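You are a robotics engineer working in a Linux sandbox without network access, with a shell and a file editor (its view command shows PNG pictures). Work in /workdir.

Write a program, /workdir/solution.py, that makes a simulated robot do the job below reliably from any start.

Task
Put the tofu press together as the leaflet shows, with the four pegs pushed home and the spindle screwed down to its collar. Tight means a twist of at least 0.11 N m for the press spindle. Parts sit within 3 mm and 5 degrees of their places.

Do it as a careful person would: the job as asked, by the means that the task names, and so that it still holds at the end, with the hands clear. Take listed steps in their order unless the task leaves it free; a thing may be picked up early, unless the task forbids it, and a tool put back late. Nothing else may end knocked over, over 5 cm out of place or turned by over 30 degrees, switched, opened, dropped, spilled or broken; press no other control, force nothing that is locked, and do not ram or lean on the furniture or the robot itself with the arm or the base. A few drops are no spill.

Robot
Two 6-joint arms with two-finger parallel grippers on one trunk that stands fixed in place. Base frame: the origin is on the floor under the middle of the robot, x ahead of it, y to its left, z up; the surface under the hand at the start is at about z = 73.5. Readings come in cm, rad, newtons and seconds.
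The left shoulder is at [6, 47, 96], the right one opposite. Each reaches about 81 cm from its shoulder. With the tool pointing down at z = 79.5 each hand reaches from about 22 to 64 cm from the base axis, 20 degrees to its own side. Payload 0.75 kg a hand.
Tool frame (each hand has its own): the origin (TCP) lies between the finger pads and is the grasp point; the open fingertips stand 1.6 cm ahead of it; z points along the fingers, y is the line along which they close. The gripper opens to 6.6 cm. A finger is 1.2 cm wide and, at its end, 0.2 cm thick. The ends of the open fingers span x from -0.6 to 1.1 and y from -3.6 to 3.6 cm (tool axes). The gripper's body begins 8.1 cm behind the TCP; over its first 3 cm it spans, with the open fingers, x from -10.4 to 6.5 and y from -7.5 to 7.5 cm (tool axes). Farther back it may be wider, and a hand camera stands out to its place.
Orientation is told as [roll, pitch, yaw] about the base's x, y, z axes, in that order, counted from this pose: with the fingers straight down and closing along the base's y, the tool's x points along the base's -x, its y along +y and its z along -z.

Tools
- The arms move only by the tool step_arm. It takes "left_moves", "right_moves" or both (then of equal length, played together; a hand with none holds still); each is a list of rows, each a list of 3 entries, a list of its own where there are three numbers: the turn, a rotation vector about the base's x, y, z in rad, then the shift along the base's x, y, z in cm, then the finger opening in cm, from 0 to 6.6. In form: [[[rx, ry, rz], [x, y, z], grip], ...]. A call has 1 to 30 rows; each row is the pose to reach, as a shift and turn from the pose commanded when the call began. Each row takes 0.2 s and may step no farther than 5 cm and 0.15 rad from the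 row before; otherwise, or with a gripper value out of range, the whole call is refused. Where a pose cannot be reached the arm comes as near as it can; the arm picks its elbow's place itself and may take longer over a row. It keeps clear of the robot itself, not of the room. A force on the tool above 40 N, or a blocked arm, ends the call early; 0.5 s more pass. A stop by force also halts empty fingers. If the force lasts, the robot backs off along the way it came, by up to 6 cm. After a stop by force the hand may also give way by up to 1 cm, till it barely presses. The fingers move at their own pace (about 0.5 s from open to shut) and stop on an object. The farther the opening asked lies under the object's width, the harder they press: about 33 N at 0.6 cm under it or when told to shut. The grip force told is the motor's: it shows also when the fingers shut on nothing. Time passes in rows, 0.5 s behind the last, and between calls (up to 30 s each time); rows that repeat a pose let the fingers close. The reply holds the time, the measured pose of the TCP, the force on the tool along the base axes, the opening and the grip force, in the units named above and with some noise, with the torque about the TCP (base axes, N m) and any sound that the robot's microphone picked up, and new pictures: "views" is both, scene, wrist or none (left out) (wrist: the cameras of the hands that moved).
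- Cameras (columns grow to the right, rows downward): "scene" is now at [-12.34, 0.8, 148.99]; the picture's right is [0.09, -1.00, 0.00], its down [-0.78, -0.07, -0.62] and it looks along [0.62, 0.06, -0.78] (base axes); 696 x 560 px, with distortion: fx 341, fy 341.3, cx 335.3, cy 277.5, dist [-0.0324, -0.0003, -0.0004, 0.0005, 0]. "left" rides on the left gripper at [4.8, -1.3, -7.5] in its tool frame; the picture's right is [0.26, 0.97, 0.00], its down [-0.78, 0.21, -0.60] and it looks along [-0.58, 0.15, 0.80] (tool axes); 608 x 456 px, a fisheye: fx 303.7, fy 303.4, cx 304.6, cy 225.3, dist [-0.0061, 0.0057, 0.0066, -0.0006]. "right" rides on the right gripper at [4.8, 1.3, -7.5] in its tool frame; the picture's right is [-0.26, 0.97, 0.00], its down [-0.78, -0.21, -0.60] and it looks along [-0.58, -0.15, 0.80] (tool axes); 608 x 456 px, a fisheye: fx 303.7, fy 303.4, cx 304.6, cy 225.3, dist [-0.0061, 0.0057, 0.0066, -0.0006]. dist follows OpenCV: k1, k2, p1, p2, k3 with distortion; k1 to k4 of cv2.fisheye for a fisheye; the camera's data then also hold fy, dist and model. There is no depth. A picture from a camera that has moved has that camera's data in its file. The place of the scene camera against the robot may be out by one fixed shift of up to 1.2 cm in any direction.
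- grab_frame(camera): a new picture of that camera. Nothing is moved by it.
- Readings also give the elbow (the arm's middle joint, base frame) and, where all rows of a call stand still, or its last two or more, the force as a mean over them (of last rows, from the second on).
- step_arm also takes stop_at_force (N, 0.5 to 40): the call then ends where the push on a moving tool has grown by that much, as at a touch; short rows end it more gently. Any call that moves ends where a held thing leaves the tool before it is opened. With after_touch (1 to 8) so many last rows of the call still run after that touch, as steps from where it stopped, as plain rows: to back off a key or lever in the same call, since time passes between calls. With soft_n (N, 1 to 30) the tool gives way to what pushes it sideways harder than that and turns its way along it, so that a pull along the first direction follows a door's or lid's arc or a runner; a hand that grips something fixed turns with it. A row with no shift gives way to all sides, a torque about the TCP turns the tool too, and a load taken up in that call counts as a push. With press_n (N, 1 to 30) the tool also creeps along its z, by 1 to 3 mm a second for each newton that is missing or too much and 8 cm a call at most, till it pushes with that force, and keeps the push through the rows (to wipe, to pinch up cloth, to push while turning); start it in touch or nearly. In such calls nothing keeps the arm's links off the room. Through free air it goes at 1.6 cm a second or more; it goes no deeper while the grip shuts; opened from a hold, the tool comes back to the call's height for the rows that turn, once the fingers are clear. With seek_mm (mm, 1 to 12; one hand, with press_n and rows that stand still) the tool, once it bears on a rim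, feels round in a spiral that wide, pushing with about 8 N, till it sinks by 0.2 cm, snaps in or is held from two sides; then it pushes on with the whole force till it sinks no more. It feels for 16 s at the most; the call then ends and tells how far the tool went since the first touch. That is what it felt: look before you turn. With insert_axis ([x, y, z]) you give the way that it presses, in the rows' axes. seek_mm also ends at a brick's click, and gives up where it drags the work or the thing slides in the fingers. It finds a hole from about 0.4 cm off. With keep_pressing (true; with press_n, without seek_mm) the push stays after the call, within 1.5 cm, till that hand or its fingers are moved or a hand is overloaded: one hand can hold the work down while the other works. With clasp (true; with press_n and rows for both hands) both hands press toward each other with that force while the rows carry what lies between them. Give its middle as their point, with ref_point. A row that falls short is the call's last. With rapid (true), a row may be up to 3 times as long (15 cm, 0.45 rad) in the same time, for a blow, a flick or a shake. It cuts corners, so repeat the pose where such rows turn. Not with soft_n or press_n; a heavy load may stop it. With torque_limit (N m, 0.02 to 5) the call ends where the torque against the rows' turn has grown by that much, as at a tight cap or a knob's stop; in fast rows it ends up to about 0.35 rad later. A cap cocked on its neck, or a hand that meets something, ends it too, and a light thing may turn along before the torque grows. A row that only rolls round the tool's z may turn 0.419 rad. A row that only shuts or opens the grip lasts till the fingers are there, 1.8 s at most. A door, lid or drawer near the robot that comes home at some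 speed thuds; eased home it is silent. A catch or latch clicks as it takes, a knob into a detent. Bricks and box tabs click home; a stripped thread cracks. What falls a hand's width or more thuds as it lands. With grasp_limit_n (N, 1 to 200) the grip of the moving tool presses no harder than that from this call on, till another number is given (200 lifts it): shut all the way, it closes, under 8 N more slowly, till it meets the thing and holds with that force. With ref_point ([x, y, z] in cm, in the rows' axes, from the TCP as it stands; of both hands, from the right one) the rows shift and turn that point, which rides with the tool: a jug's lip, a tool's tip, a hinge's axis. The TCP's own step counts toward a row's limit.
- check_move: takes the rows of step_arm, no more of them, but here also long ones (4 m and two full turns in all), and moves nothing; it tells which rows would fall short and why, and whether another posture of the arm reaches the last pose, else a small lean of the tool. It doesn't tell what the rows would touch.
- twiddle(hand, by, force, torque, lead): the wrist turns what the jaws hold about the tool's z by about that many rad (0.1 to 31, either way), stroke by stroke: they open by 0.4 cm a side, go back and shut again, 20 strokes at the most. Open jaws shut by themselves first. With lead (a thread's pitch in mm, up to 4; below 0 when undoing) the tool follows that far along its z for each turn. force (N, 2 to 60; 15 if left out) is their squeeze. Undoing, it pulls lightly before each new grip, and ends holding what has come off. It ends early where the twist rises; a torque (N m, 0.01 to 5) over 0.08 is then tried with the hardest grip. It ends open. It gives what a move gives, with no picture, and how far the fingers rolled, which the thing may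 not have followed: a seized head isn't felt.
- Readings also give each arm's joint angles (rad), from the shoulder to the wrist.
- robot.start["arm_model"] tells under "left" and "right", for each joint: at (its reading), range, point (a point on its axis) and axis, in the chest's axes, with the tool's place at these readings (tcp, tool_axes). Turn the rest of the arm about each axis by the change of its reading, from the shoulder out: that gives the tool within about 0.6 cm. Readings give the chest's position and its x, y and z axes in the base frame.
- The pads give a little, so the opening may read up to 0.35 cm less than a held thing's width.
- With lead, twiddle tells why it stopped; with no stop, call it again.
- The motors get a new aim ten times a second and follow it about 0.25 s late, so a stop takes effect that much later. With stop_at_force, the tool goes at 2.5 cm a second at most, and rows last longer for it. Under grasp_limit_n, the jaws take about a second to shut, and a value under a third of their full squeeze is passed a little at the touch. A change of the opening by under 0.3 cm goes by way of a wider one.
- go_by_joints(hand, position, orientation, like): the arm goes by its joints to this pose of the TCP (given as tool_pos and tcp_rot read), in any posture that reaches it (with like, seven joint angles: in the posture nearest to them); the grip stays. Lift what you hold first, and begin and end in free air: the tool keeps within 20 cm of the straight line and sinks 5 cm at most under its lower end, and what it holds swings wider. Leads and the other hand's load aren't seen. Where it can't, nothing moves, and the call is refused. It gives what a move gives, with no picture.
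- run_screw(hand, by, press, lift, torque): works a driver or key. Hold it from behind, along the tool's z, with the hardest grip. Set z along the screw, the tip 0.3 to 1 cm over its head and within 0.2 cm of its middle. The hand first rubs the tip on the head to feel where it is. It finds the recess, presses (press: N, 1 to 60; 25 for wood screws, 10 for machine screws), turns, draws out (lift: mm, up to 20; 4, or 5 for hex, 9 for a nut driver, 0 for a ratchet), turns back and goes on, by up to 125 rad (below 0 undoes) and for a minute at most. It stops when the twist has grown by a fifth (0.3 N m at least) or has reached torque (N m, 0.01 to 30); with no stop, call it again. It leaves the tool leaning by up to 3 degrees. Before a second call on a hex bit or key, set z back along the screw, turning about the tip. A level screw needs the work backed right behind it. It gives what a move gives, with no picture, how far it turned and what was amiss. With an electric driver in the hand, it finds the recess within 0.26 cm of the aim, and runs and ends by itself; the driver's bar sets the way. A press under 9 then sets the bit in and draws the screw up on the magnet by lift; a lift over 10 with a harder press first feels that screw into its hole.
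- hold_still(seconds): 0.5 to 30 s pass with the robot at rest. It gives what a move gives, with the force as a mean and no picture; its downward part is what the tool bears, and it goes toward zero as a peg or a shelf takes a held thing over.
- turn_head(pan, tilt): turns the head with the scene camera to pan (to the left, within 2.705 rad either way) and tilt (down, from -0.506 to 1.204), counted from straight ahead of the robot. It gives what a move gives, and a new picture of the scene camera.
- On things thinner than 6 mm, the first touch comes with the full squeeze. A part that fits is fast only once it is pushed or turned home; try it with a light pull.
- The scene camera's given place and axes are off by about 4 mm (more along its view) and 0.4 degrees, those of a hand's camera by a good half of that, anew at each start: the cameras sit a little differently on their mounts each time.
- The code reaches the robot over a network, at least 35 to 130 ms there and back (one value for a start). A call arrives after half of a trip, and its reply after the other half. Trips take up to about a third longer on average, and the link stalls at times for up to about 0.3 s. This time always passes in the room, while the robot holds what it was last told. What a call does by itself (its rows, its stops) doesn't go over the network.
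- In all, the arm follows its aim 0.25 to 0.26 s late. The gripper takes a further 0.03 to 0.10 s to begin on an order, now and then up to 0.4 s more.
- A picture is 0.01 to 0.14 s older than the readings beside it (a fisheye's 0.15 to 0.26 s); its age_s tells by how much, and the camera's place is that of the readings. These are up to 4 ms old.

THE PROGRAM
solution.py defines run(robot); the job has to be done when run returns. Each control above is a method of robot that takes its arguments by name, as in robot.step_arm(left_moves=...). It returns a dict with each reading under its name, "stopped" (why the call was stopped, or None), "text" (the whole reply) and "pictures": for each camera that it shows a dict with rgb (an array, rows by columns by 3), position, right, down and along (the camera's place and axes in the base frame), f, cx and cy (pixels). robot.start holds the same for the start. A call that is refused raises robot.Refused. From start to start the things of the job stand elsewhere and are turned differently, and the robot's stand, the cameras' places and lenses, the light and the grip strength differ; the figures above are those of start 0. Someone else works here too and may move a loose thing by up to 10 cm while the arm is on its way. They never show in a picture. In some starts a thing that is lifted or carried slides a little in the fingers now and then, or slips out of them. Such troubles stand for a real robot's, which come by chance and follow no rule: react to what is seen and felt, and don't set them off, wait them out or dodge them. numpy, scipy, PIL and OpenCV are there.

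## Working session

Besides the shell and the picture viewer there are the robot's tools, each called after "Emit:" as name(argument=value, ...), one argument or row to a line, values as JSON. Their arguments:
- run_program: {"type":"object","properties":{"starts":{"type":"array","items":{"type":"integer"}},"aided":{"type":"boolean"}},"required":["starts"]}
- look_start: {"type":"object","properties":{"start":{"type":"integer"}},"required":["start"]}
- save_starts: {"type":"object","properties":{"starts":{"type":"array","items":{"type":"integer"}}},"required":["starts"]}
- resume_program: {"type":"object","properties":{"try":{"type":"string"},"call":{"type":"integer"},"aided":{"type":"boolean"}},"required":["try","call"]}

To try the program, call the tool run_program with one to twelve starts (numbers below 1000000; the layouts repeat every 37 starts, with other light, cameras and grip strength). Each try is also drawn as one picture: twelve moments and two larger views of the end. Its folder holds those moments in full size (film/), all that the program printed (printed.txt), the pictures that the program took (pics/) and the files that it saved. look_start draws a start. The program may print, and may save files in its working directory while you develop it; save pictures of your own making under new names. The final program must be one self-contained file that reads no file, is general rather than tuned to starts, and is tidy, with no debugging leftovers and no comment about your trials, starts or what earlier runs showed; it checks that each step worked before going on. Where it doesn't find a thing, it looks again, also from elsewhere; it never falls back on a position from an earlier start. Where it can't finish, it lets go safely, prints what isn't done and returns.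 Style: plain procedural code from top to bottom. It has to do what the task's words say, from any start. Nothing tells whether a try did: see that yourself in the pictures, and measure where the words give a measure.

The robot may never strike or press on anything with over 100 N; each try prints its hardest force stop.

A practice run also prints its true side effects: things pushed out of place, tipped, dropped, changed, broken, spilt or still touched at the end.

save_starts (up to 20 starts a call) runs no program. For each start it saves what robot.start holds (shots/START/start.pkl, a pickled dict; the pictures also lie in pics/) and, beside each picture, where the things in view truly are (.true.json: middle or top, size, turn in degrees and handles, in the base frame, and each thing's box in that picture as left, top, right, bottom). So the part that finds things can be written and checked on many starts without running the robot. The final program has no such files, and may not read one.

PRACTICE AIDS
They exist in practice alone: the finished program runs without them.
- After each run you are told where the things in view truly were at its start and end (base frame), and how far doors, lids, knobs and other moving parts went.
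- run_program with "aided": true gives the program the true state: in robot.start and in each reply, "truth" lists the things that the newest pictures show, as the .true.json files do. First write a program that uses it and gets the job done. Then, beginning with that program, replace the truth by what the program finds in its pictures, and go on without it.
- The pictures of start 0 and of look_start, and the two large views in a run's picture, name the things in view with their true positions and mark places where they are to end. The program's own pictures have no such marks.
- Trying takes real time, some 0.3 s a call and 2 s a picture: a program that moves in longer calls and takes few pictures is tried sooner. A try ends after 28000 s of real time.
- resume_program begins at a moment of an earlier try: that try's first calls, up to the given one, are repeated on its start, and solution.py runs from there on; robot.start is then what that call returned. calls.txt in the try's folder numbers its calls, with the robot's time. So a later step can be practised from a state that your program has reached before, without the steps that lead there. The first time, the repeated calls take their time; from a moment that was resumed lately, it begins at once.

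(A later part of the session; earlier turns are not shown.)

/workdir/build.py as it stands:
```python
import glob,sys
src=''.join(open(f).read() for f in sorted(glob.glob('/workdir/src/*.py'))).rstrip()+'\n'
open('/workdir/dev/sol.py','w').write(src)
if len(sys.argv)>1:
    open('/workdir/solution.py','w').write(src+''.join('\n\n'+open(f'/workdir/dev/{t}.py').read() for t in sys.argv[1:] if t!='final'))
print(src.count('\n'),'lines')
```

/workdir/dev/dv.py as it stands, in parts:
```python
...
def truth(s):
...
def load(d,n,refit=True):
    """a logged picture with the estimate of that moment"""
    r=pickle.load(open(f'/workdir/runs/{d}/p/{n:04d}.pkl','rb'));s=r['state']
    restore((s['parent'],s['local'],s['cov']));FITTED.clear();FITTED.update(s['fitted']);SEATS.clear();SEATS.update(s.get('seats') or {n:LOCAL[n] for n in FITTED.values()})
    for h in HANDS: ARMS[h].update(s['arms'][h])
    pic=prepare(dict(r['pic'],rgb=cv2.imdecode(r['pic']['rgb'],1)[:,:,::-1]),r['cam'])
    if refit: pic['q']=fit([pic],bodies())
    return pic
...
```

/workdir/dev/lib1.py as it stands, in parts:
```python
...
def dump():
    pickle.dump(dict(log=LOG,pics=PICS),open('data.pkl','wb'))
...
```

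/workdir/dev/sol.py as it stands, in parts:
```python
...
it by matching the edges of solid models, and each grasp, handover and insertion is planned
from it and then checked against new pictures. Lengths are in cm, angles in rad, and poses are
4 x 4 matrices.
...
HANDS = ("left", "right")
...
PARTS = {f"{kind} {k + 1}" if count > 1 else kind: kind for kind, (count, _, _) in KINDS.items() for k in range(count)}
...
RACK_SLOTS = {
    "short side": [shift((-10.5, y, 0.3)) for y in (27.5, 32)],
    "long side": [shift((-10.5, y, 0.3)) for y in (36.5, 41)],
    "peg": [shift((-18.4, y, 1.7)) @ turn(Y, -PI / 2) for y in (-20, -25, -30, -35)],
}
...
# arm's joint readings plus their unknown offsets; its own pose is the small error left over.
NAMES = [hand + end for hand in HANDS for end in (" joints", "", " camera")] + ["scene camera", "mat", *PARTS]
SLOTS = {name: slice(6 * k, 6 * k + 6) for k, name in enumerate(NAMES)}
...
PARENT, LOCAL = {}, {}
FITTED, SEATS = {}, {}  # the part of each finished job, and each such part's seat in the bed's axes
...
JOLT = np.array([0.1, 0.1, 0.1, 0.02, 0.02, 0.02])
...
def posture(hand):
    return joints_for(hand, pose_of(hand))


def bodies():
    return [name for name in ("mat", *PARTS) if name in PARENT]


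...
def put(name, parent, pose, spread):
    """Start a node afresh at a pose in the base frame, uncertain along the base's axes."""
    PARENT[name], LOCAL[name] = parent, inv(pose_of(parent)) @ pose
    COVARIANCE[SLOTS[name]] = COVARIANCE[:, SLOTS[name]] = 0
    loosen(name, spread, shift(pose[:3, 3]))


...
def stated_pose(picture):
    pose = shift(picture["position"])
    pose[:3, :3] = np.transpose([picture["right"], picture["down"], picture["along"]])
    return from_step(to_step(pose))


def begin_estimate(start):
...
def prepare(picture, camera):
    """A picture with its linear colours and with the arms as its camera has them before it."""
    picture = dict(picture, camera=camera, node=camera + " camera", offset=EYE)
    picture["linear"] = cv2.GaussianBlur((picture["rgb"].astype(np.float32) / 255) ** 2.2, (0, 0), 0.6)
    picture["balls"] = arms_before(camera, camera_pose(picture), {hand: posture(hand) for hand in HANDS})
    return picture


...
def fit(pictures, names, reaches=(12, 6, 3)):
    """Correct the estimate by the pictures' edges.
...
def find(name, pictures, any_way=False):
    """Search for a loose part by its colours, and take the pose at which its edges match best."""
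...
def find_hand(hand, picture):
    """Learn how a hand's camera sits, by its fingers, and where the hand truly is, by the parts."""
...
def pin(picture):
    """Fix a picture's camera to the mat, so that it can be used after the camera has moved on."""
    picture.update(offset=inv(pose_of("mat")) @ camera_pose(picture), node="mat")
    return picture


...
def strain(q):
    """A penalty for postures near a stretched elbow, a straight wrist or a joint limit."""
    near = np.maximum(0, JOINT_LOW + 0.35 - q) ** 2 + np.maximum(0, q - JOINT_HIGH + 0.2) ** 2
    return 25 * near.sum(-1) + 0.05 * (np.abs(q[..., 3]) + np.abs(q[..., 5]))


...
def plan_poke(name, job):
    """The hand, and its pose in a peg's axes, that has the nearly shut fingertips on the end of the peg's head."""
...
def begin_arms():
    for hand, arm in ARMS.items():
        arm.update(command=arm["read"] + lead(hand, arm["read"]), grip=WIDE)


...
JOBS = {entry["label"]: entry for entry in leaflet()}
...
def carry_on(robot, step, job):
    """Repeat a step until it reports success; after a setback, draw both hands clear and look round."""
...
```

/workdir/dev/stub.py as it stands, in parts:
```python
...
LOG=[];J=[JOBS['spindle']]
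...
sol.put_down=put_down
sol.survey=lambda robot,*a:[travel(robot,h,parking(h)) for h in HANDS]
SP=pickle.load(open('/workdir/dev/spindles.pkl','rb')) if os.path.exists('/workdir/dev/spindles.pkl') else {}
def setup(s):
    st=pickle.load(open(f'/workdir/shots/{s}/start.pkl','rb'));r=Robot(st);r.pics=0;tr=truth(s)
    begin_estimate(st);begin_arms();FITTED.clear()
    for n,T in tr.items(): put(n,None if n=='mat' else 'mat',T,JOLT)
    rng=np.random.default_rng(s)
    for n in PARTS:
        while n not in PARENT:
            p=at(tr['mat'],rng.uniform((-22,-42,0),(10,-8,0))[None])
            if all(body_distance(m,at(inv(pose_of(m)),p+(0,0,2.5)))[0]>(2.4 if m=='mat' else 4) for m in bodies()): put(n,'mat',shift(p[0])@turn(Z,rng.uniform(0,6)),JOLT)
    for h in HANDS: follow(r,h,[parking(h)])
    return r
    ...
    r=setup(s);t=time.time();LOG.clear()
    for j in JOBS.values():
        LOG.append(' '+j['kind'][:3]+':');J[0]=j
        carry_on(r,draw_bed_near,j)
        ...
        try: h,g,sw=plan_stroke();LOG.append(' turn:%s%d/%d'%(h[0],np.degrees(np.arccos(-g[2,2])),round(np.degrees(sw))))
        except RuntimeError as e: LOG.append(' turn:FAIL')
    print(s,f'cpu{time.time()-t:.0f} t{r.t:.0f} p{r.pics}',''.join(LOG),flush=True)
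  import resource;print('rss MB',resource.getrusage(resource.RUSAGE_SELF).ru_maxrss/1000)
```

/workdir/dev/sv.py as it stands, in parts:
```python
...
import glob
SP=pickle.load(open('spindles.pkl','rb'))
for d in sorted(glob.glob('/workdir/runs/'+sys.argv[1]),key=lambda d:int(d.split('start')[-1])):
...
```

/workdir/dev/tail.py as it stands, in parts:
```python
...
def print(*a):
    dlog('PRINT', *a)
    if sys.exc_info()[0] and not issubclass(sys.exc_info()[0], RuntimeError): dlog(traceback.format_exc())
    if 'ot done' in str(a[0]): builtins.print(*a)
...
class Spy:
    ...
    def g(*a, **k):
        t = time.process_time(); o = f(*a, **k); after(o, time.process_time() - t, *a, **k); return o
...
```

```bash
cd /workdir/dev; cat > sv4.py <<'E'
from dv import *
SP=pickle.load(open('spindles.pkl','rb'))
for f in 'ba': SP.update(pickle.load(open(f'sp_{f}.pkl','rb')))
for s in range(37):
    if s in SP: continue
    st=pickle.load(open(f'/workdir/shots/{s}/start.pkl','rb'));tr=truth(s)
    begin_estimate(st);begin_arms()
    for n,T in tr.items(): put(n,None if n=='mat' else 'mat',T,JOLT*2)
    put('scene camera',None,stated_pose(st['pictures']['scene']),[.7]*3+[.008]*3)
    P=[prepare(st['pictures'][c],c) for c in ('scene','left','right')]
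    fit(P[:1],bodies())
    for h,p in zip(HANDS,P[1:]): find_hand(h,p)
    P=[pin(p) for p in P]
    ok=find('spindle',P)
    if ok: SP[s]=tr['mat']@LOCAL['spindle']
    print(s,ok,SP[s][:3,3] if ok else '',fit(P,['spindle']) if ok else '')
pickle.dump(SP,open('spindles.pkl','wb'))
E
python sv4.py
```

```text
24 False  
25 True [ 62.966 -21.84   74.694] {'spindle': (np.float64(53.282839296571666), np.float64(0.7759073545985157))}
27 True [60.212 -5.908 74.698] {'spindle': (np.float64(55.48498102851942), np.float64(0.7798912162078764))}
28 True [ 63.147 -21.852  74.695] {'spindle': (np.float64(61.81202705150029), np.float64(0.8085997069476476))}
30 True [ 65.908 -26.367  74.691] {'spindle': (np.float64(57.506095644431376), np.float64(0.7704143193187186))}
31 True [ 55.101 -33.083  74.69 ] {'spindle': (np.float64(41.70418783345282), np.float64(0.7530009444538162))}
32 True [ 57.441 -36.046  74.702] {'spindle': (np.float64(36.679755241347586), np.float64(0.7729354488008273))}
33 True [ 44.735 -38.669  74.699] {'spindle': (np.float64(32.26076789694177), np.float64(0.7884724500710821))}
34 False  
35 True [ 64.684 -20.401  74.702] {'spindle': (np.float64(49.19433186790091), np.float64(0.7619041031703161))}
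36 True [ 68.83  -25.378  74.685] {'spindle': (np.float64(66.81594037757318), np.float64(0.7417356002835355))}
```

```bash
cd /workdir/dev; python - <<'E'
s=open('stub.py').read()
s=s.replace("""    rng=np.random.default_rng(s)
""","""    rng=np.random.default_rng(s)
    if s in SP: put('spindle','mat',SP[s],JOLT)
    for j in JOBS.values(): j['tries']=0
""")
s=s.replace("""    for j in JOBS.values():
        LOG.append""","""    carry_on(r,draw_bed_near,dict(label='room'))
    for n in PARTS:
        if n!='bed' and PARTS[n] not in RACK_SLOTS: carry_on(r,fetch_early,dict(label=n,tries=0))
    for j in JOBS.values():
        LOG.append""")
s=s.replace("""        except RuntimeError as e: LOG.append(' turn:FAIL')
""","""        except RuntimeError as e: LOG.append(' turn:FAIL')
        LOG.append(' poke:')
        for l,j in JOBS.items():
            if j['kind']=='peg':
                try: h,g=plan_poke(FITTED[l],j);LOG.append('%s%d'%(h[0],np.degrees(np.arccos(-g[2,2]))))
                except RuntimeError: LOG.append('FAIL')
""")
s=s.replace("""sol.survey=lambda""","""rf0=sol.reach_for
def reach_for(robot,hand,name,grasp,width):
    robot.obj[hand]=0 if name!='bed' else width;rf0(robot,hand,name,grasp,width);q=posture(hand)
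    if strain(q)>1: LOG.append('(!%.1f e%.2f)'%(strain(q),q[2]))
sol.reach_for=reach_for
sol.survey=lambda""")
open('stub.py','w').write(s)
E
(python stub.py $(seq 0 2 36) > s1.txt 2>&1 &  python stub.py $(seq 1 2 36) > s2.txt 2>&1; wait); cat s1.txt s2.txt
```

```text
Still running in the background as job /tmp/bash_jobs.1000/293169756230 (pid 6524).
```

```bash
cd /workdir/dev; cat s1.txt s2.txt
```

```text
0 cpu54 t756 p275  upr:R69L37>69 upr:R29>29 peg:R0L56>29 peg:R0L89>31 sla:R0[down slat 1 [ 33. -10.]]L29>30 sla:(!2.0 e2.03)R19>20 lon:L19>19 lon:L9>9 sho:L40>40 sho:(!1.1 e2.24)L39>40 lid:L9>9 blo:R30>30 bea:L19>19 peg:R0L109>0 peg:R0L45>35 spi:R50>49 turn:l30/60 poke:l28r28l5r5
2 cpu54 t741 p271  upr:R79>79 upr:R50>49 peg:R0L61>29 peg:R0L74>31 sla:R39>39 sla:R19[down slat 2 [ 50. -30.]]R29>29 lon:L29>29 lon:L9>9 sho:L40>40 sho:(!1.1 e2.24)L40>39 lid:L19>19 blo:R29>29 bea:L19>19 peg:R0L99>10 peg:R0L86>35 spi:R40>39 turn:l30/60 poke:l28r28l5r5
4 cpu109 t980 p305 L9[down lid [42. 32.]][slide bed l [-10.   0.] -0.0](!1.1 e0.67)R80[down upright 2 [ 71. -40.]]R0[down slat 1 [ 61. -37.]]R19[down block [ 46. -39.]](!1.6 e0.72)R60[down spindle [ 60. -23.]] upr:R69>69!1.2 upr:R29>29 peg:R0L67>30 peg:R0L89>31 sla:R20L46>59 sla:[slide slat 2 r [  0. -10.] 0.4]R39>39 lon:L19>20 lon:L9>9 sho:L19>19 sho:L59R38>40 lid:L19>19 blo:R29>29 bea:L50>49 peg:R0L54>0 peg:R9L89>35 spi:R39>39 turn:l30/60 poke:l28r28l5r5
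6 cpu50 t723 p268  upr:R79>79 upr:R29>29 peg:R0L48>30 peg:R0L89>31 sla:R40>39 sla:R29>29 lon:L29>29 lon:L9>9 sho:L40>40 sho:(!1.1 e2.24)L40>40 lid:L19>19 blo:R30>29 bea:L19>19 peg:R0L99>10 peg:R0L89>35 spi:R40>39 turn:l30/60 poke:l28r28l5r5
8 cpu50 t738 p270  upr:R79L87>59 upr:R29>30 peg:R0L55>29 peg:R0L89>31 sla:R40>39 sla:R29>29 lon:L29>29 lon:L9>9 sho:L40>40 sho:(!1.1 e2.24)L39>39 lid:L19>19 blo:L19>19 bea:L19>20 peg:R0L99>10 peg:R0L89>35 spi:R40>39 turn:l30/60 poke:l28r28l5r5
10 cpu55 t741 p272  upr:L49>49 upr:R29>29 peg:R0L61>33 peg:R0L45>24 sla:L40>39 sla:R50L39>19 lon:L9>9 lon:L9>9 sho:L40>40 sho:L39>40 lid:L9>9 blo:R59>59 bea:L9>9 peg:R0L109>0 peg:R0L89>17 spi:R70>70 turn:l9/120 poke:l28r28l5l5
spindle: the left arm finds no clear way
12 cpu63 t770 p274 R39[down slat 1 [ 41. -40.]] upr:R69>69!1.2 upr:R29>29 peg:R0L69>39 peg:R0L74>31 sla:R39>39 sla:R30>29 lon:L29>29 lon:L9>9 sho:L40>40 sho:(!1.1 e2.24)L39>39 lid:L19>19 blo:R29>29 bea:L19>19 peg:R0L83>0 peg:R0L39>70 spi:R39>39 turn:l30/60 poke:l28r28l5r5
14 cpu54 t747 p273  upr:(!1.0 e0.63)L50>49 upr:R29>29 peg:R0L48>33 peg:R0L48>30 sla:L49>49 sla:R0[down slat 2 [33.  1.]]L29>29 lon:L9>9 lon:L9>9 sho:L39>40 sho:L39>40 lid:L9>9 blo:R60>59 bea:L9>9 peg:R0L74>10 peg:R0L31>24 spi:R70>69 turn:l10/120 poke:l28r28l5r5
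16 cpu50 t720 p273 R39[down slat 1 [ 69. -17.]] upr:L30>30 upr:R29>29 peg:R0L38>30 peg:R0L89>31 sla:R39>39 sla:R29>29 lon:L29>29 lon:L9>9 sho:L40>40 sho:(!1.2 e2.24)L39>39 lid:L19>19 blo:R29>29 bea:L20>19 peg:R0L109>0 peg:R14L43>35 spi:R39>40 turn:l30/60 poke:l28r28l5r5
18 cpu52 t796 p285 R50[down spindle [ 51. -22.]] upr:R40L43>69 upr:R39>39 peg:R14L38>33 peg:R0L30>33 sla:L29>30 sla:R30L43>39 lon:L29>29!1.7 lon:L9>9 sho:L19>19 sho:L49R74>39 lid:L19>19 blo:R59>59 bea:L30>29 peg:R0L112>0 peg:R0L31>35 spi:R60>59 turn:l30/60 poke:l28r28l5l5
20 cpu50 t705 p266  upr:R70>69!1.2 upr:R29>29 peg:R0L48>30 peg:R0L89>31 sla:R39>39 sla:R19>20 lon:L29>29 lon:L9>9 sho:L40>40 sho:(!1.1 e2.24)L40>40 lid:L19>19 blo:R30>29 bea:L19>19 peg:R0L109>0 peg:R0L89>35 spi:R40>39 turn:l30/60 poke:l28r28l5r5
22 cpu47 t713 p266  upr:R79>79 upr:R29>30 peg:R0L48>30 peg:R0L89>31 sla:R39>39 sla:R29>29 lon:L29>29 lon:L9>9 sho:L40>40 sho:(!1.1 e2.24)L40>40 lid:L19>19 blo:R29>29 bea:L19>19 peg:R0L83>0 peg:R0L89>35 spi:R40>39 turn:l30/60 poke:l28r40l5r5
24 cpu50 t740 p266  upr:R69>69!1.2 upr:R49>49 peg:R0L48>30 peg:R0L74>31 sla:R49>49 sla:R30>29 lon:L29>29 lon:L9>9 sho:L40>40 sho:(!1.1 e2.24)L39>39 lid:L19>19 blo:R29>29 bea:L29>29 peg:R0L119>18 peg:R0L89>35 spi:R39>39 turn:l30/60 poke:l28r28l5r5
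26 cpu53 t853 p288 [slide bed l [-1.  2.] 0.2][slide slat 1 r [-5. -3.] -0.2] upr:R60L43>69 upr:R49>49 peg:R0L42>30 peg:R0L48>41 sla:R30L21>49 sla:R19L37>59 lon:L30>29 lon:L9>9 sho:L19>19 sho:L49R74>39 lid:L19>19 blo:R39>39 bea:L19>19 peg:R0L79>0 peg:R0L39>75 spi:R60>60 turn:l30/60 poke:l28r28l5r5
28 cpu51 t779 p274  upr:L40>40 upr:R29>29 peg:R9L73>29 peg:R9L76>33 sla:R49L49>29 sla:R29>29 lon:L29>29 lon:L9>9 sho:L40>40 sho:L40>40 lid:L19>19 blo:R30>29 bea:L39>39 peg:R0L83>0 peg:R10L38>70 spi:R40>40 turn:l30/60 poke:l28r28l5r5
30 cpu50 t762 p277 [slide slat 2 r [-0.  5.] -0.2]L39[down slat 2 [60. 33.]] upr:R70L49>50 upr:R29>29 peg:R0L61>30 peg:R0L89>31 sla:L29>30 sla:R30>29 lon:L29>29 lon:L9>9 sho:L40>40 sho:(!1.1 e2.24)L40>40 lid:L19>19 blo:R30>29 bea:L19>19 peg:R0L99>17 peg:R0L89>35 spi:R40>39 turn:l30/60 poke:l28r28l5r5
right slat: the left arm finds no clear way
right slat: the left arm finds no clear way
near long side: the right arm finds no clear way
32 cpu82 t752 p279  upr:R79>79 upr:R29>29 peg:R0L48>30 peg:R0L89>31 sla:R39>39 sla:R19L77>59 lon:L29>29 lon:L9>9 sho:L40>40 sho:(!1.1 e2.24)L40>39 lid:L19>19 blo:R30>29 bea:L19>19 peg:R0L109>0 peg:R0L89>35 spi:R39>39 turn:l30/60 poke:l28r28l5r5
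34 cpu53 t780 p272 [slide slat 1 r [-4. -7.] -0.5] upr:R79>79 upr:R39>39 peg:R0L48>29 peg:R0L89>31 sla:R9L37>59 sla:R20>20 lon:L29>29 lon:L9>9 sho:L40>40 sho:(!1.1 e2.24)L39>39 lid:L19>19 blo:R29>29 bea:L19>19 peg:R0L99>17 peg:R0L79>41 spi:R39>39 turn:l30/60 poke:l28r28l5r5
36 cpu50 t878 p291  upr:R60L43>69 upr:R70>69 peg:R0L22>42 peg:R0L30>33 sla:R39L59>39 sla:R0[down slat 1 [41. -6.]]R39L78>39 lon:L30>29!1.7 lon:L9>9 sho:L19>19 sho:L49R74>39 lid:L19>19 blo:L19>19 bea:(!1.0 e2.11)L39>39 peg:R0L112>0 peg:R0L14>41 spi:R60>59 turn:l30/60 poke:l28r28l5l5
rss MB 213.364
1 cpu73 t783 p275 R39[down spindle [ 69. -39.]][slide slat 1 r [ 2. -7.] -0.1](!1.2 e0.61) upr:R69>69!1.2 upr:R50>49 peg:R0L67>29 peg:R0L89>31 sla:R40>39 sla:R39>39 lon:L29>29 lon:L9>9 sho:L40>40 sho:(!1.1 e2.24)L39>39 lid:L19>19 blo:R29>29 bea:L19>19 peg:R0L54>0 peg:R0L79>41 spi:R40>39 turn:l30/60 poke:l28r28l5r5
lower left peg: the left arm finds no clear way
3 cpu54 t779 p275  upr:L29>29 upr:R29>29 peg:R0L59>51 peg:R0L45>24 sla:R50L49>29 sla:R39>39 lon:L19>20 lon:L9>9 sho:L40>39 sho:L40>40 lid:L9>9 blo:R40>39 bea:L9>9 peg:R0L81>10 peg:R0L89>31 spi:(!1.0 e0.70)R59>59 turn:l20/120 poke:l28r28l5r5
spindle: the left arm finds no clear way
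5 cpu69 t830 p282 [slide bed l [-1.  1.] 0.1] upr:R69>69 upr:R49>49 peg:R0L98>17 peg:L45R68>33 sla:R29>29 sla:(!1.5 e2.54)R29>30 lon:L40>40 lon:L20>20 sho:L40>40 sho:L0[down short side 2 [35. 30.]]L39R58>39 lid:L30>30 blo:R29>29 bea:L29>29 peg:R0L109>0 peg:R0L59>71 spi:R30>29 turn:l39/60 poke:l28r28l5r5
7 cpu50 t726 p266  upr:R80>79 upr:R49>49 peg:R0L48>29 peg:R0L89>31 sla:R40>39 sla:R19>20 lon:L29>29 lon:L9>9 sho:L40>40 sho:(!1.1 e2.24)L39>39 lid:L19>20 blo:R29>29 bea:L39>39 peg:R0L54>0 peg:R0L49>61 spi:R40>39 turn:l30/60 poke:l28r28l5r5
9 cpu52 t731 p266  upr:L29>29 upr:R29>29 peg:R0L61>29 peg:R0L89>31 sla:R40>39 sla:R20>20 lon:L29>29 lon:L9>9 sho:L40>40 sho:(!1.1 e2.24)L40>39 lid:L19>19 blo:R29>29 bea:L19>19 peg:R0L83>0 peg:R0L89>35 spi:R39>39 turn:l30/60 poke:l28r28l5r5
11 cpu52 t734 p268  upr:R80>79 upr:R29>30 peg:R17L67>29 peg:R0L89>31 sla:R39>39!1.1 sla:R29>29 lon:L30>30 lon:L9>9 sho:L40>39 sho:L40>39 lid:L19>19 blo:R29>29 bea:L19>19 peg:R0L83>0 peg:R0L38>70 spi:R40>39 turn:l30/60 poke:l28r28l5r5
13 cpu50 t715 p266  upr:L49>49 upr:R29>29 peg:R0L48>30 peg:R0L89>31 sla:R40>40 sla:R19>20 lon:L29>29 lon:L9>9 sho:L40>40 sho:(!1.1 e2.24)L40>40 lid:L19>20 blo:R30>29 bea:L19>19 peg:R0L66>18 peg:R0L89>35 spi:R39>39 turn:l30/60 poke:l28r28l5r5
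15 cpu49 t707 p268  upr:L70>70 upr:R29>29 peg:R0L48>30 peg:R0L89>31 sla:R40>39 sla:R19>20 lon:L29>29 lon:L9>9 sho:L40>40 sho:(!1.1 e2.24)L40>39 lid:L19>19 blo:R29>29 bea:L50>50 peg:R0L109>0 peg:R0L93>35 spi:R40>39 turn:l30/60 poke:l28r28l5r5
17 cpu51 t723 p266  upr:R79>79 upr:R40>40 peg:R0L56>29 peg:R0L44>31 sla:R40>39 sla:R29>29 lon:L29>29 lon:L9>9 sho:L40>40 sho:(!1.1 e2.24)L40>39 lid:L19>19 blo:R29>29 bea:L19>19 peg:R0L83>0 peg:R0L89>35 spi:R40>39 turn:l30/60 poke:l28r28l5r5
19 cpu65 t813 p284 L0[down lid [37. 32.]][slide bed l [-4. -0.] 0.1] upr:R49L81>49 upr:R29>29 peg:R0L55>29 peg:R0L59>35 sla:R50>49 sla:R19>20 lon:L30>29 lon:L9>9 sho:L19>19 sho:L0[down short side 1 [37.  0.]]R39>39 lid:L20>20 blo:R49>49 bea:L39>39 peg:R0L48>10 peg:R0L51>41 spi:R40>40 turn:l30/60 poke:l28r28l5r5
21 cpu72 t855 p288 [slide bed l [-4.  1.] -0.0] upr:R29L41>59 upr:R30>30 peg:R0L49>42 peg:R0L45>24 sla:R19L67>49 sla:R29[down slat 1 [32. -7.]]L30>29 lon:L29>29 lon:L9>9 sho:L40>40 sho:L40>40 lid:R9[down lid [33.  3.]]L9>9 blo:R39>39 bea:L29>29 peg:R0L89>9 peg:R0L103>31 spi:R49>49 turn:l30/120 poke:l28r28l5r5
23 cpu58 t792 p279 [slide slat 1 r [ -4. -10.] -0.7] upr:R50L29>60 upr:R29>29 peg:R0L88>35 peg:R0L90>41 sla:L29>29 sla:R29>29 lon:L29>29 lon:L9>9 sho:L40>40 sho:L0[down short side 2 [35. 15.]]R39>39 lid:L19>19 blo:R29>29 bea:L19>19 peg:R0L109>0 peg:R15L74>41 spi:R39>40 turn:l30/60 poke:l28r28l5r5
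25 cpu50 t732 p272  upr:R60L47>69 upr:R29>29 peg:R0L38>33 peg:R0L46>24 sla:L19>19 sla:R40>39 lon:L19>20 lon:L9>9 sho:L39>40 sho:L39>40 lid:L9>9 blo:R39>39 bea:L19>19 peg:R0L89>10 peg:R0L46>35 spi:R50>49 turn:l20/120 poke:l28r28l5l5
27 cpu54 t802 p278 [slide slat 2 r [ 0. -5.] -0.2] upr:R59L49>50 upr:R30>30 peg:R0L56>33 peg:R0L59>24 sla:R29L43>39 sla:R30>29!1.9 lon:L19>19 lon:L9>9 sho:L40>39 sho:L40>40 lid:L9>9 blo:R39>39 bea:L9>9 peg:R0L83>0 peg:R0L88>35 spi:R50>50 turn:l19/120 poke:l28r28l5l5
29 cpu46 t803 p274  upr:R60>59 upr:R49>49 peg:R0L38>24 peg:L44R58>33 sla:R29>30 sla:R29>29 lon:L40>40 lon:L19>20 sho:L39>40 sho:L49R63>19 lid:L29>30 blo:R30>29 bea:L40>40 peg:R0L108>0 peg:R0L45>67 spi:R40>39 turn:r40/60 poke:r28r28l5r5
31 cpu51 t715 p266  upr:R79>79 upr:R29>30 peg:R0L38>30 peg:R0L89>31 sla:L29>30 sla:R19>20 lon:L29>29 lon:L9>9 sho:L40>40 sho:(!1.2 e2.24)L39>39 lid:L19>19 blo:R29>29 bea:L19>19 peg:R0L68>0 peg:R0L89>35 spi:R39>39 turn:l30/60 poke:l28r40l5r5
33 cpu51 t716 p271 R39[down lid [ 69. -38.]] upr:L29>29 upr:R30>30 peg:R0L38>30 peg:R0L89>31 sla:R39>39 sla:R19>20 lon:L29>29 lon:L9>9 sho:L40>40 sho:(!1.2 e2.24)L39>39 lid:R29>29 blo:L19>19 bea:L19>20 peg:R0L109>0 peg:R0L79>41 spi:R39>39 turn:l30/60 poke:l28r40l5r5
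35 cpu50 t788 p272  upr:R79>79!1.4 upr:R50>49 peg:R17L78>33 peg:R10L103>31 sla:R9L77>59 sla:R29>29 lon:L20>20 lon:L9>9 sho:L40>40 sho:L40>40 lid:L20>20 blo:R29>29 bea:L19>19 peg:R0L74>10 peg:R0L59>35 spi:R40>40 turn:l30/120 poke:l40r28l5r5
rss MB 213.712
```

```bash
cd /workdir; python build.py tail cap; python -m pyflakes dev/sol.py 2>&1 | head; df -h /workdir | tail -1
```

```text
2295 lines
python3.13: No module named pyflakes
/dev/vda        252G  5.4G   76G   7% /
```

Emit:
run_program(
  starts=[37,38,59,73,78,103],
  aided=true,
)

```text
start 37: the program ran to its end; ended at 2302 s after 1738 calls; force stops 0; side effects: tp short0 is still touched; tp short0 does not stay where it was left; picture: runs/013_start37/film.png
truly, at the start (base frame, cm): press bed middle [48.9, 5.1, 77.5], turned -84.0 degrees; long mould side middle [46.0, 43.5, 78.0], turned 0.0 degrees; short mould side middle [46.0, 34.5, 78.0], turned 0.0 degrees; drain slat middle [53.4, -40.0, 75.5], turned 100.0 degrees; press upright middle [60.9, -14.7, 83.5], turned 144.0 degrees; long mould side middle [46.0, 39.0, 78.0], turned 0.0 degrees; short mould side middle [46.0, 30.0, 78.0], turned 0.0 degrees; drain slat middle [49.1, -30.2, 75.5], turned 117.0 degrees; press upright middle [67.3, -19.9, 83.5], turned -73.0 degrees; locking peg middle [34.7, -17.5, 76.4], turned -90.0 degrees; locking peg middle [34.7, -22.5, 76.4], turned -90.0 degrees; locking peg middle [34.7, -27.5, 76.4], turned -90.0 degrees; locking peg middle [34.7, -32.5, 76.4], turned -90.0 degrees; press lid middle [33.8, 2.5, 77.3], turned -90.0 degrees; round pressure block middle [66.6, -26.7, 76.7], turned -118.0 degrees; press beam middle [46.0, 23.0, 75.8], turned 0.0 degrees
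truly, at the end (base frame, cm): press bed middle [49.4, 4.7, 77.5], turned -84.0 degrees; long mould side middle [41.1, 3.3, 77.3], turned -85.0 degrees; short mould side middle [48.5, 10.6, 82.8], turned -173.0 degrees; drain slat middle [49.8, 1.6, 77.5], turned -83.0 degrees; press upright middle [48.3, 16.1, 85.5], turned -84.0 degrees; long mould side middle [59.2, 6.6, 76.8], turned 116.0 degrees; short mould side middle [46.1, 29.9, 78.0], turned 0.0 degrees; drain slat middle [49.2, 7.7, 77.5], turned -84.0 degrees; press upright middle [50.5, -6.8, 85.5], turned -84.0 degrees; locking peg middle [49.6, -6.9, 78.7], turned -81.0 degrees; locking peg middle [47.4, 16.0, 78.7], turned 87.0 degrees; locking peg middle [34.8, -27.5, 76.4], turned -92.0 degrees; locking peg middle [34.8, -32.5, 76.4], turned -92.0 degrees; press lid middle [36.4, -0.2, 77.3], turned -90.0 degrees; round pressure block middle [66.7, -26.8, 76.7], turned -118.0 degrees; press beam middle [46.1, 22.9, 75.8], turned 0.0 degrees
olution.py", line 2378, in send
    if DEV['t'] > 2300: raise SystemError('time')
                        ^^^^^^^^^^^^^^^^^^^^^^^^^
SystemError: time

start 38: the program ran to its end; ended at 792 s after 527 calls; force stops 0; side effects: none; picture: runs/013_start38/film.png
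truly, at the start (base frame, cm): press bed middle [48.0, 2.5, 77.5], turned -90.0 degrees; long mould side middle [46.0, 43.5, 78.0], turned 0.0 degrees; short mould side middle [46.0, 34.5, 78.0], turned 0.0 degrees; drain slat middle [64.9, -12.4, 75.5], turned -9.0 degrees; press upright middle [54.6, -22.6, 83.5], turned -22.0 degrees; long mould side middle [46.0, 39.0, 78.0], turned 0.0 degrees; short mould side middle [46.0, 30.0, 78.0], turned 0.0 degrees; drain slat middle [44.7, -24.6, 75.5], turned -119.0 degrees; press upright middle [32.9, -39.7, 83.5], turned -53.0 degrees; locking peg middle [34.7, -17.5, 76.4], turned -90.0 degrees; locking peg middle [34.7, -22.5, 76.4], turned -90.0 degrees; locking peg middle [34.7, -27.5, 76.4], turned -90.0 degrees; locking peg middle [34.7, -32.5, 76.4], turned -90.0 degrees; press lid middle [33.8, 2.5, 77.3], turned -90.0 degrees; round pressure block middle [40.8, -37.4, 76.7], turned 25.0 degrees; press beam middle [46.0, 23.0, 75.8], turned 0.0 degrees
truly, at the end (base frame, cm): press bed middle [48.0, 2.5, 77.5], turned -90.0 degrees; long mould side middle [46.0, 43.5, 78.0], turned 0.0 degrees; short mould side middle [46.0, 34.5, 78.0], turned 0.0 degrees; drain slat middle [72.3, -20.6, 78.6], turned -95.0 degrees; press upright middle [48.0, 14.0, 85.5], turned 90.0 degrees; long mould side middle [46.0, 39.0, 78.0], turned 0.0 degrees; short mould side middle [46.0, 30.0, 78.0], turned 0.0 degrees; drain slat middle [48.1, 5.7, 77.5], turned 90.0 degrees; press upright middle [48.1, -9.0, 85.5], turned 90.0 degrees; locking peg middle [47.4, -9.1, 78.6], turned 90.0 degrees; locking peg middle [34.7, -22.4, 76.4], turned -92.0 degrees; locking peg middle [34.7, -27.4, 76.4], turned -92.0 degrees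; locking peg middle [47.4, 14.0, 78.6], turned 90.0 degrees; press lid middle [33.8, 2.5, 77.3], turned -90.0 degrees; round pressure block middle [40.8, -37.4, 76.7], turned 25.0 degrees; press beam middle [46.0, 23.0, 75.8], turned 0.0 degrees
Not done: right slat, far long side, near long side, left short side, right short side, lid, block, beam, upper left peg, upper right peg, spindle, screwing the spindle down

start 59: the program ran to its end; ended at 2303 s after 1588 calls; force stops 0; side effects: none; picture: runs/013_start59/film.png
truly, at the start (base frame, cm): press bed middle [48.0, 2.5, 77.5], turned -90.0 degrees; long mould side middle [46.0, 43.5, 78.0], turned 0.0 degrees; short mould side middle [46.0, 34.5, 78.0], turned 0.0 degrees; drain slat middle [45.0, -18.5, 75.5], turned -90.0 degrees; press upright middle [62.1, -34.7, 83.5], turned 90.0 degrees; long mould side middle [46.0, 39.0, 78.0], turned 0.0 degrees; short mould side middle [46.0, 30.0, 78.0], turned 0.0 degrees; drain slat middle [47.6, -28.4, 75.5], turned -161.0 degrees; press upright middle [62.3, -11.7, 83.5], turned -41.0 degrees; locking peg middle [34.7, -17.5, 76.4], turned -90.0 degrees; locking peg middle [34.7, -22.5, 76.4], turned -90.0 degrees; locking peg middle [34.7, -27.5, 76.4], turned -90.0 degrees; locking peg middle [34.7, -32.5, 76.4], turned -90.0 degrees; press lid middle [33.8, 2.5, 77.3], turned -90.0 degrees; round pressure block middle [35.3, -40.9, 76.7], turned 115.0 degrees; press beam middle [46.0, 23.0, 75.8], turned 0.0 degrees
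truly, at the end (base frame, cm): press bed middle [62.2, -16.1, 82.2], turned -175.0 degrees; long mould side middle [62.4, -20.3, 87.0], turned -178.0 degrees; short mould side middle [68.5, -20.3, 81.9], turned 3.0 degrees; press upright middle [74.4, -23.0, 79.9], turned 5.0 degrees; short mould side middle [55.4, -20.8, 82.2], turned -178.0 degrees; locking peg middle [75.1, -29.8, 78.4], turned 49.0 degrees; press beam middle [63.5, -29.2, 78.3], turned 5.0 degrees; press spindle middle [63.5, -29.4, 78.2], turned -146.0 degrees; blue parts board middle [56.5, 2.5, 75.0], turned -90.0 degrees; tofu press leaflet middle [74.4, 24.5, 88.0], turned -90.0 degrees
olution.py", line 2378, in send
    if DEV['t'] > 2300: raise SystemError('time')
                        ^^^^^^^^^^^^^^^^^^^^^^^^^
SystemError: time

start 73: the program ran to its end; ended at 2122 s after 1153 calls; force stops 0; side effects: none; picture: runs/013_start73/film.png
truly, at the start (base frame, cm): press bed middle [53.0, 7.5, 77.5], turned -90.0 degrees; long mould side middle [51.0, 48.5, 78.0], turned 0.0 degrees; short mould side middle [51.0, 39.5, 78.0], turned 0.0 degrees; drain slat middle [53.7, -18.2, 75.5], turned 139.0 degrees; press upright middle [44.1, -31.5, 83.5], turned -123.0 degrees; long mould side middle [51.0, 44.0, 78.0], turned 0.0 degrees; short mould side middle [51.0, 35.0, 78.0], turned 0.0 degrees; drain slat middle [55.4, -31.4, 75.5], turned 26.0 degrees; press upright middle [67.7, -12.5, 83.5], turned -13.0 degrees; locking peg middle [39.7, -12.5, 76.4], turned -90.0 degrees; locking peg middle [39.7, -17.5, 76.4], turned -90.0 degrees; locking peg middle [39.7, -22.5, 76.4], turned -90.0 degrees; locking peg middle [39.7, -27.5, 76.4], turned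 -90.0 degrees; press lid middle [38.8, 7.5, 77.3], turned -90.0 degrees; round pressure block middle [35.8, -2.9, 76.7], turned -22.0 degrees; press beam middle [51.0, 28.0, 75.8], turned 0.0 degrees
truly, at the end (base frame, cm): press bed middle [53.2, 7.6, 77.5], turned -90.0 degrees; long mould side middle [48.7, 7.6, 80.4], turned -90.0 degrees; short mould side middle [53.6, -24.6, 77.7], turned -150.0 degrees; drain slat middle [53.3, 4.5, 77.5], turned 90.0 degrees; press upright middle [53.3, 19.1, 85.5], turned 90.0 degrees; long mould side middle [58.6, 7.5, 80.4], turned 89.0 degrees; short mould side middle [53.6, 14.1, 80.4], turned 0.0 degrees; drain slat middle [53.3, 10.7, 77.5], turned 90.0 degrees; press upright middle [53.1, -3.9, 85.5], turned 90.0 degrees; locking peg middle [52.4, -3.9, 78.7], turned 81.0 degrees; locking peg middle [39.7, -17.4, 76.4], turned -92.0 degrees; locking peg middle [39.7, -22.4, 76.4], turned -92.0 degrees; locking peg middle [52.6, 19.1, 78.7], turned 88.0 degrees; press lid middle [63.5, 47.4, 77.3], turned 30.0 degrees; round pressure block middle [35.8, -2.9, 76.7], turned -22.0 degrees; press beam middle [47.2, 29.4, 75.8], turned 180.0 degrees
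Not done: left short side, right short side, lid, block, beam, upper left peg, upper right peg, spindle, screwing the spindle down

start 78: the program ran to its end; ended at 1920 s after 1396 calls; force stops 0; side effects: none; picture: runs/013_start78/film.png
truly, at the start (base frame, cm): press bed middle [58.0, 2.5, 77.5], turned -90.0 degrees; long mould side middle [56.0, 43.5, 78.0], turned 0.0 degrees; short mould side middle [56.0, 34.5, 78.0], turned 0.0 degrees; drain slat middle [59.3, -27.9, 75.5], turned -16.0 degrees; press upright middle [53.1, -29.9, 83.5], turned -5.0 degrees; long mould side middle [56.0, 39.0, 78.0], turned 0.0 degrees; short mould side middle [56.0, 30.0, 78.0], turned 0.0 degrees; drain slat middle [74.4, -24.7, 75.5], turned 57.0 degrees; press upright middle [70.1, -4.6, 83.5], turned -7.0 degrees; locking peg middle [44.7, -17.5, 76.4], turned -90.0 degrees; locking peg middle [44.7, -22.5, 76.4], turned -90.0 degrees; locking peg middle [44.7, -27.5, 76.4], turned -90.0 degrees; locking peg middle [44.7, -32.5, 76.4], turned -90.0 degrees; press lid middle [43.8, 2.5, 77.3], turned -90.0 degrees; round pressure block middle [61.7, -18.2, 76.7], turned 6.0 degrees; press beam middle [56.0, 23.0, 75.8], turned 0.0 degrees
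truly, at the end (base frame, cm): press bed middle [49.3, 4.1, 77.5], turned -87.0 degrees; long mould side middle [44.3, 3.9, 79.7], turned -87.0 degrees; short mould side middle [49.7, -2.4, 79.7], turned -177.0 degrees; press upright middle [49.9, -7.4, 85.5], turned -87.0 degrees; long mould side middle [54.4, 4.4, 79.7], turned -87.0 degrees; short mould side middle [49.0, 10.7, 79.7], turned 3.0 degrees; press upright middle [48.7, 15.6, 85.5], turned -87.0 degrees; locking peg middle [48.1, 15.5, 78.6], turned 92.0 degrees; locking peg middle [49.2, -7.4, 92.4], turned 78.0 degrees; locking peg middle [48.1, 15.6, 92.4], turned 94.0 degrees; locking peg middle [49.2, -7.5, 78.7], turned 93.0 degrees; press lid middle [49.2, 4.1, 80.9], turned 93.0 degrees; round pressure block middle [49.3, 4.2, 84.5], turned -6.0 degrees; press beam middle [49.3, 4.1, 90.8], turned -87.0 degrees; press spindle middle [49.3, 4.1, 91.0], turned 167.0 degrees

start 103: the program ran to its end; ended at 2328 s after 1244 calls; force stops 1, the hardest at 40 N; side effects: none; picture: runs/013_start103/film.png
truly, at the start (base frame, cm): press bed middle [51.0, -0.6, 77.5], turned -74.0 degrees; long mould side middle [46.0, 43.5, 78.0], turned 0.0 degrees; short mould side middle [46.0, 34.5, 78.0], turned 0.0 degrees; drain slat middle [31.3, -11.2, 75.5], turned -57.0 degrees; press upright middle [46.8, -31.1, 83.5], turned -179.0 degrees; long mould side middle [46.0, 39.0, 78.0], turned 0.0 degrees; short mould side middle [46.0, 30.0, 78.0], turned 0.0 degrees; drain slat middle [35.7, -39.5, 75.5], turned 100.0 degrees; press upright middle [48.2, -37.0, 83.5], turned -89.0 degrees; locking peg middle [34.7, -17.5, 76.4], turned -90.0 degrees; locking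 peg middle [34.7, -22.5, 76.4], turned -90.0 degrees; locking peg middle [34.7, -27.5, 76.4], turned -90.0 degrees; locking peg middle [34.7, -32.5, 76.4], turned -90.0 degrees; press lid middle [33.8, 2.5, 77.3], turned -90.0 degrees; round pressure block middle [62.9, -23.7, 76.7], turned 42.0 degrees; press beam middle [46.0, 23.0, 75.8], turned 0.0 degrees
truly, at the end (base frame, cm): press bed middle [50.6, -0.5, 77.5], turned -72.0 degrees; long mould side middle [55.5, 1.0, 79.7], turned 108.0 degrees; short mould side middle [48.6, 5.8, 79.7], turned -162.0 degrees; press upright middle [47.1, 10.4, 85.5], turned -72.0 degrees; long mould side middle [45.8, -2.0, 79.7], turned 108.0 degrees; short mould side middle [52.7, -6.8, 79.7], turned 18.0 degrees; press upright middle [54.1, -11.5, 85.5], turned 108.0 degrees; locking peg middle [53.4, -11.7, 78.7], turned 111.0 degrees; locking peg middle [53.5, -11.6, 92.4], turned -72.0 degrees; locking peg middle [32.4, 4.0, 75.4], turned -174.0 degrees; locking peg middle [46.3, 10.2, 78.7], turned 111.0 degrees; press lid middle [50.6, -0.6, 80.9], turned -72.0 degrees; round pressure block middle [50.5, -0.6, 84.5], turned 94.0 degrees; press beam middle [50.6, -0.5, 90.8], turned 108.0 degrees; press spindle middle [50.6, -0.5, 91.4], turned -137.0 degrees; bamboo box middle [51.0, -58.5, 76.8], turned -90.0 degrees
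olution.py", line 2378, in send
    if DEV['t'] > 2300: raise SystemError('time')
                        ^^^^^^^^^^^^^^^^^^^^^^^^^
SystemError: time
```

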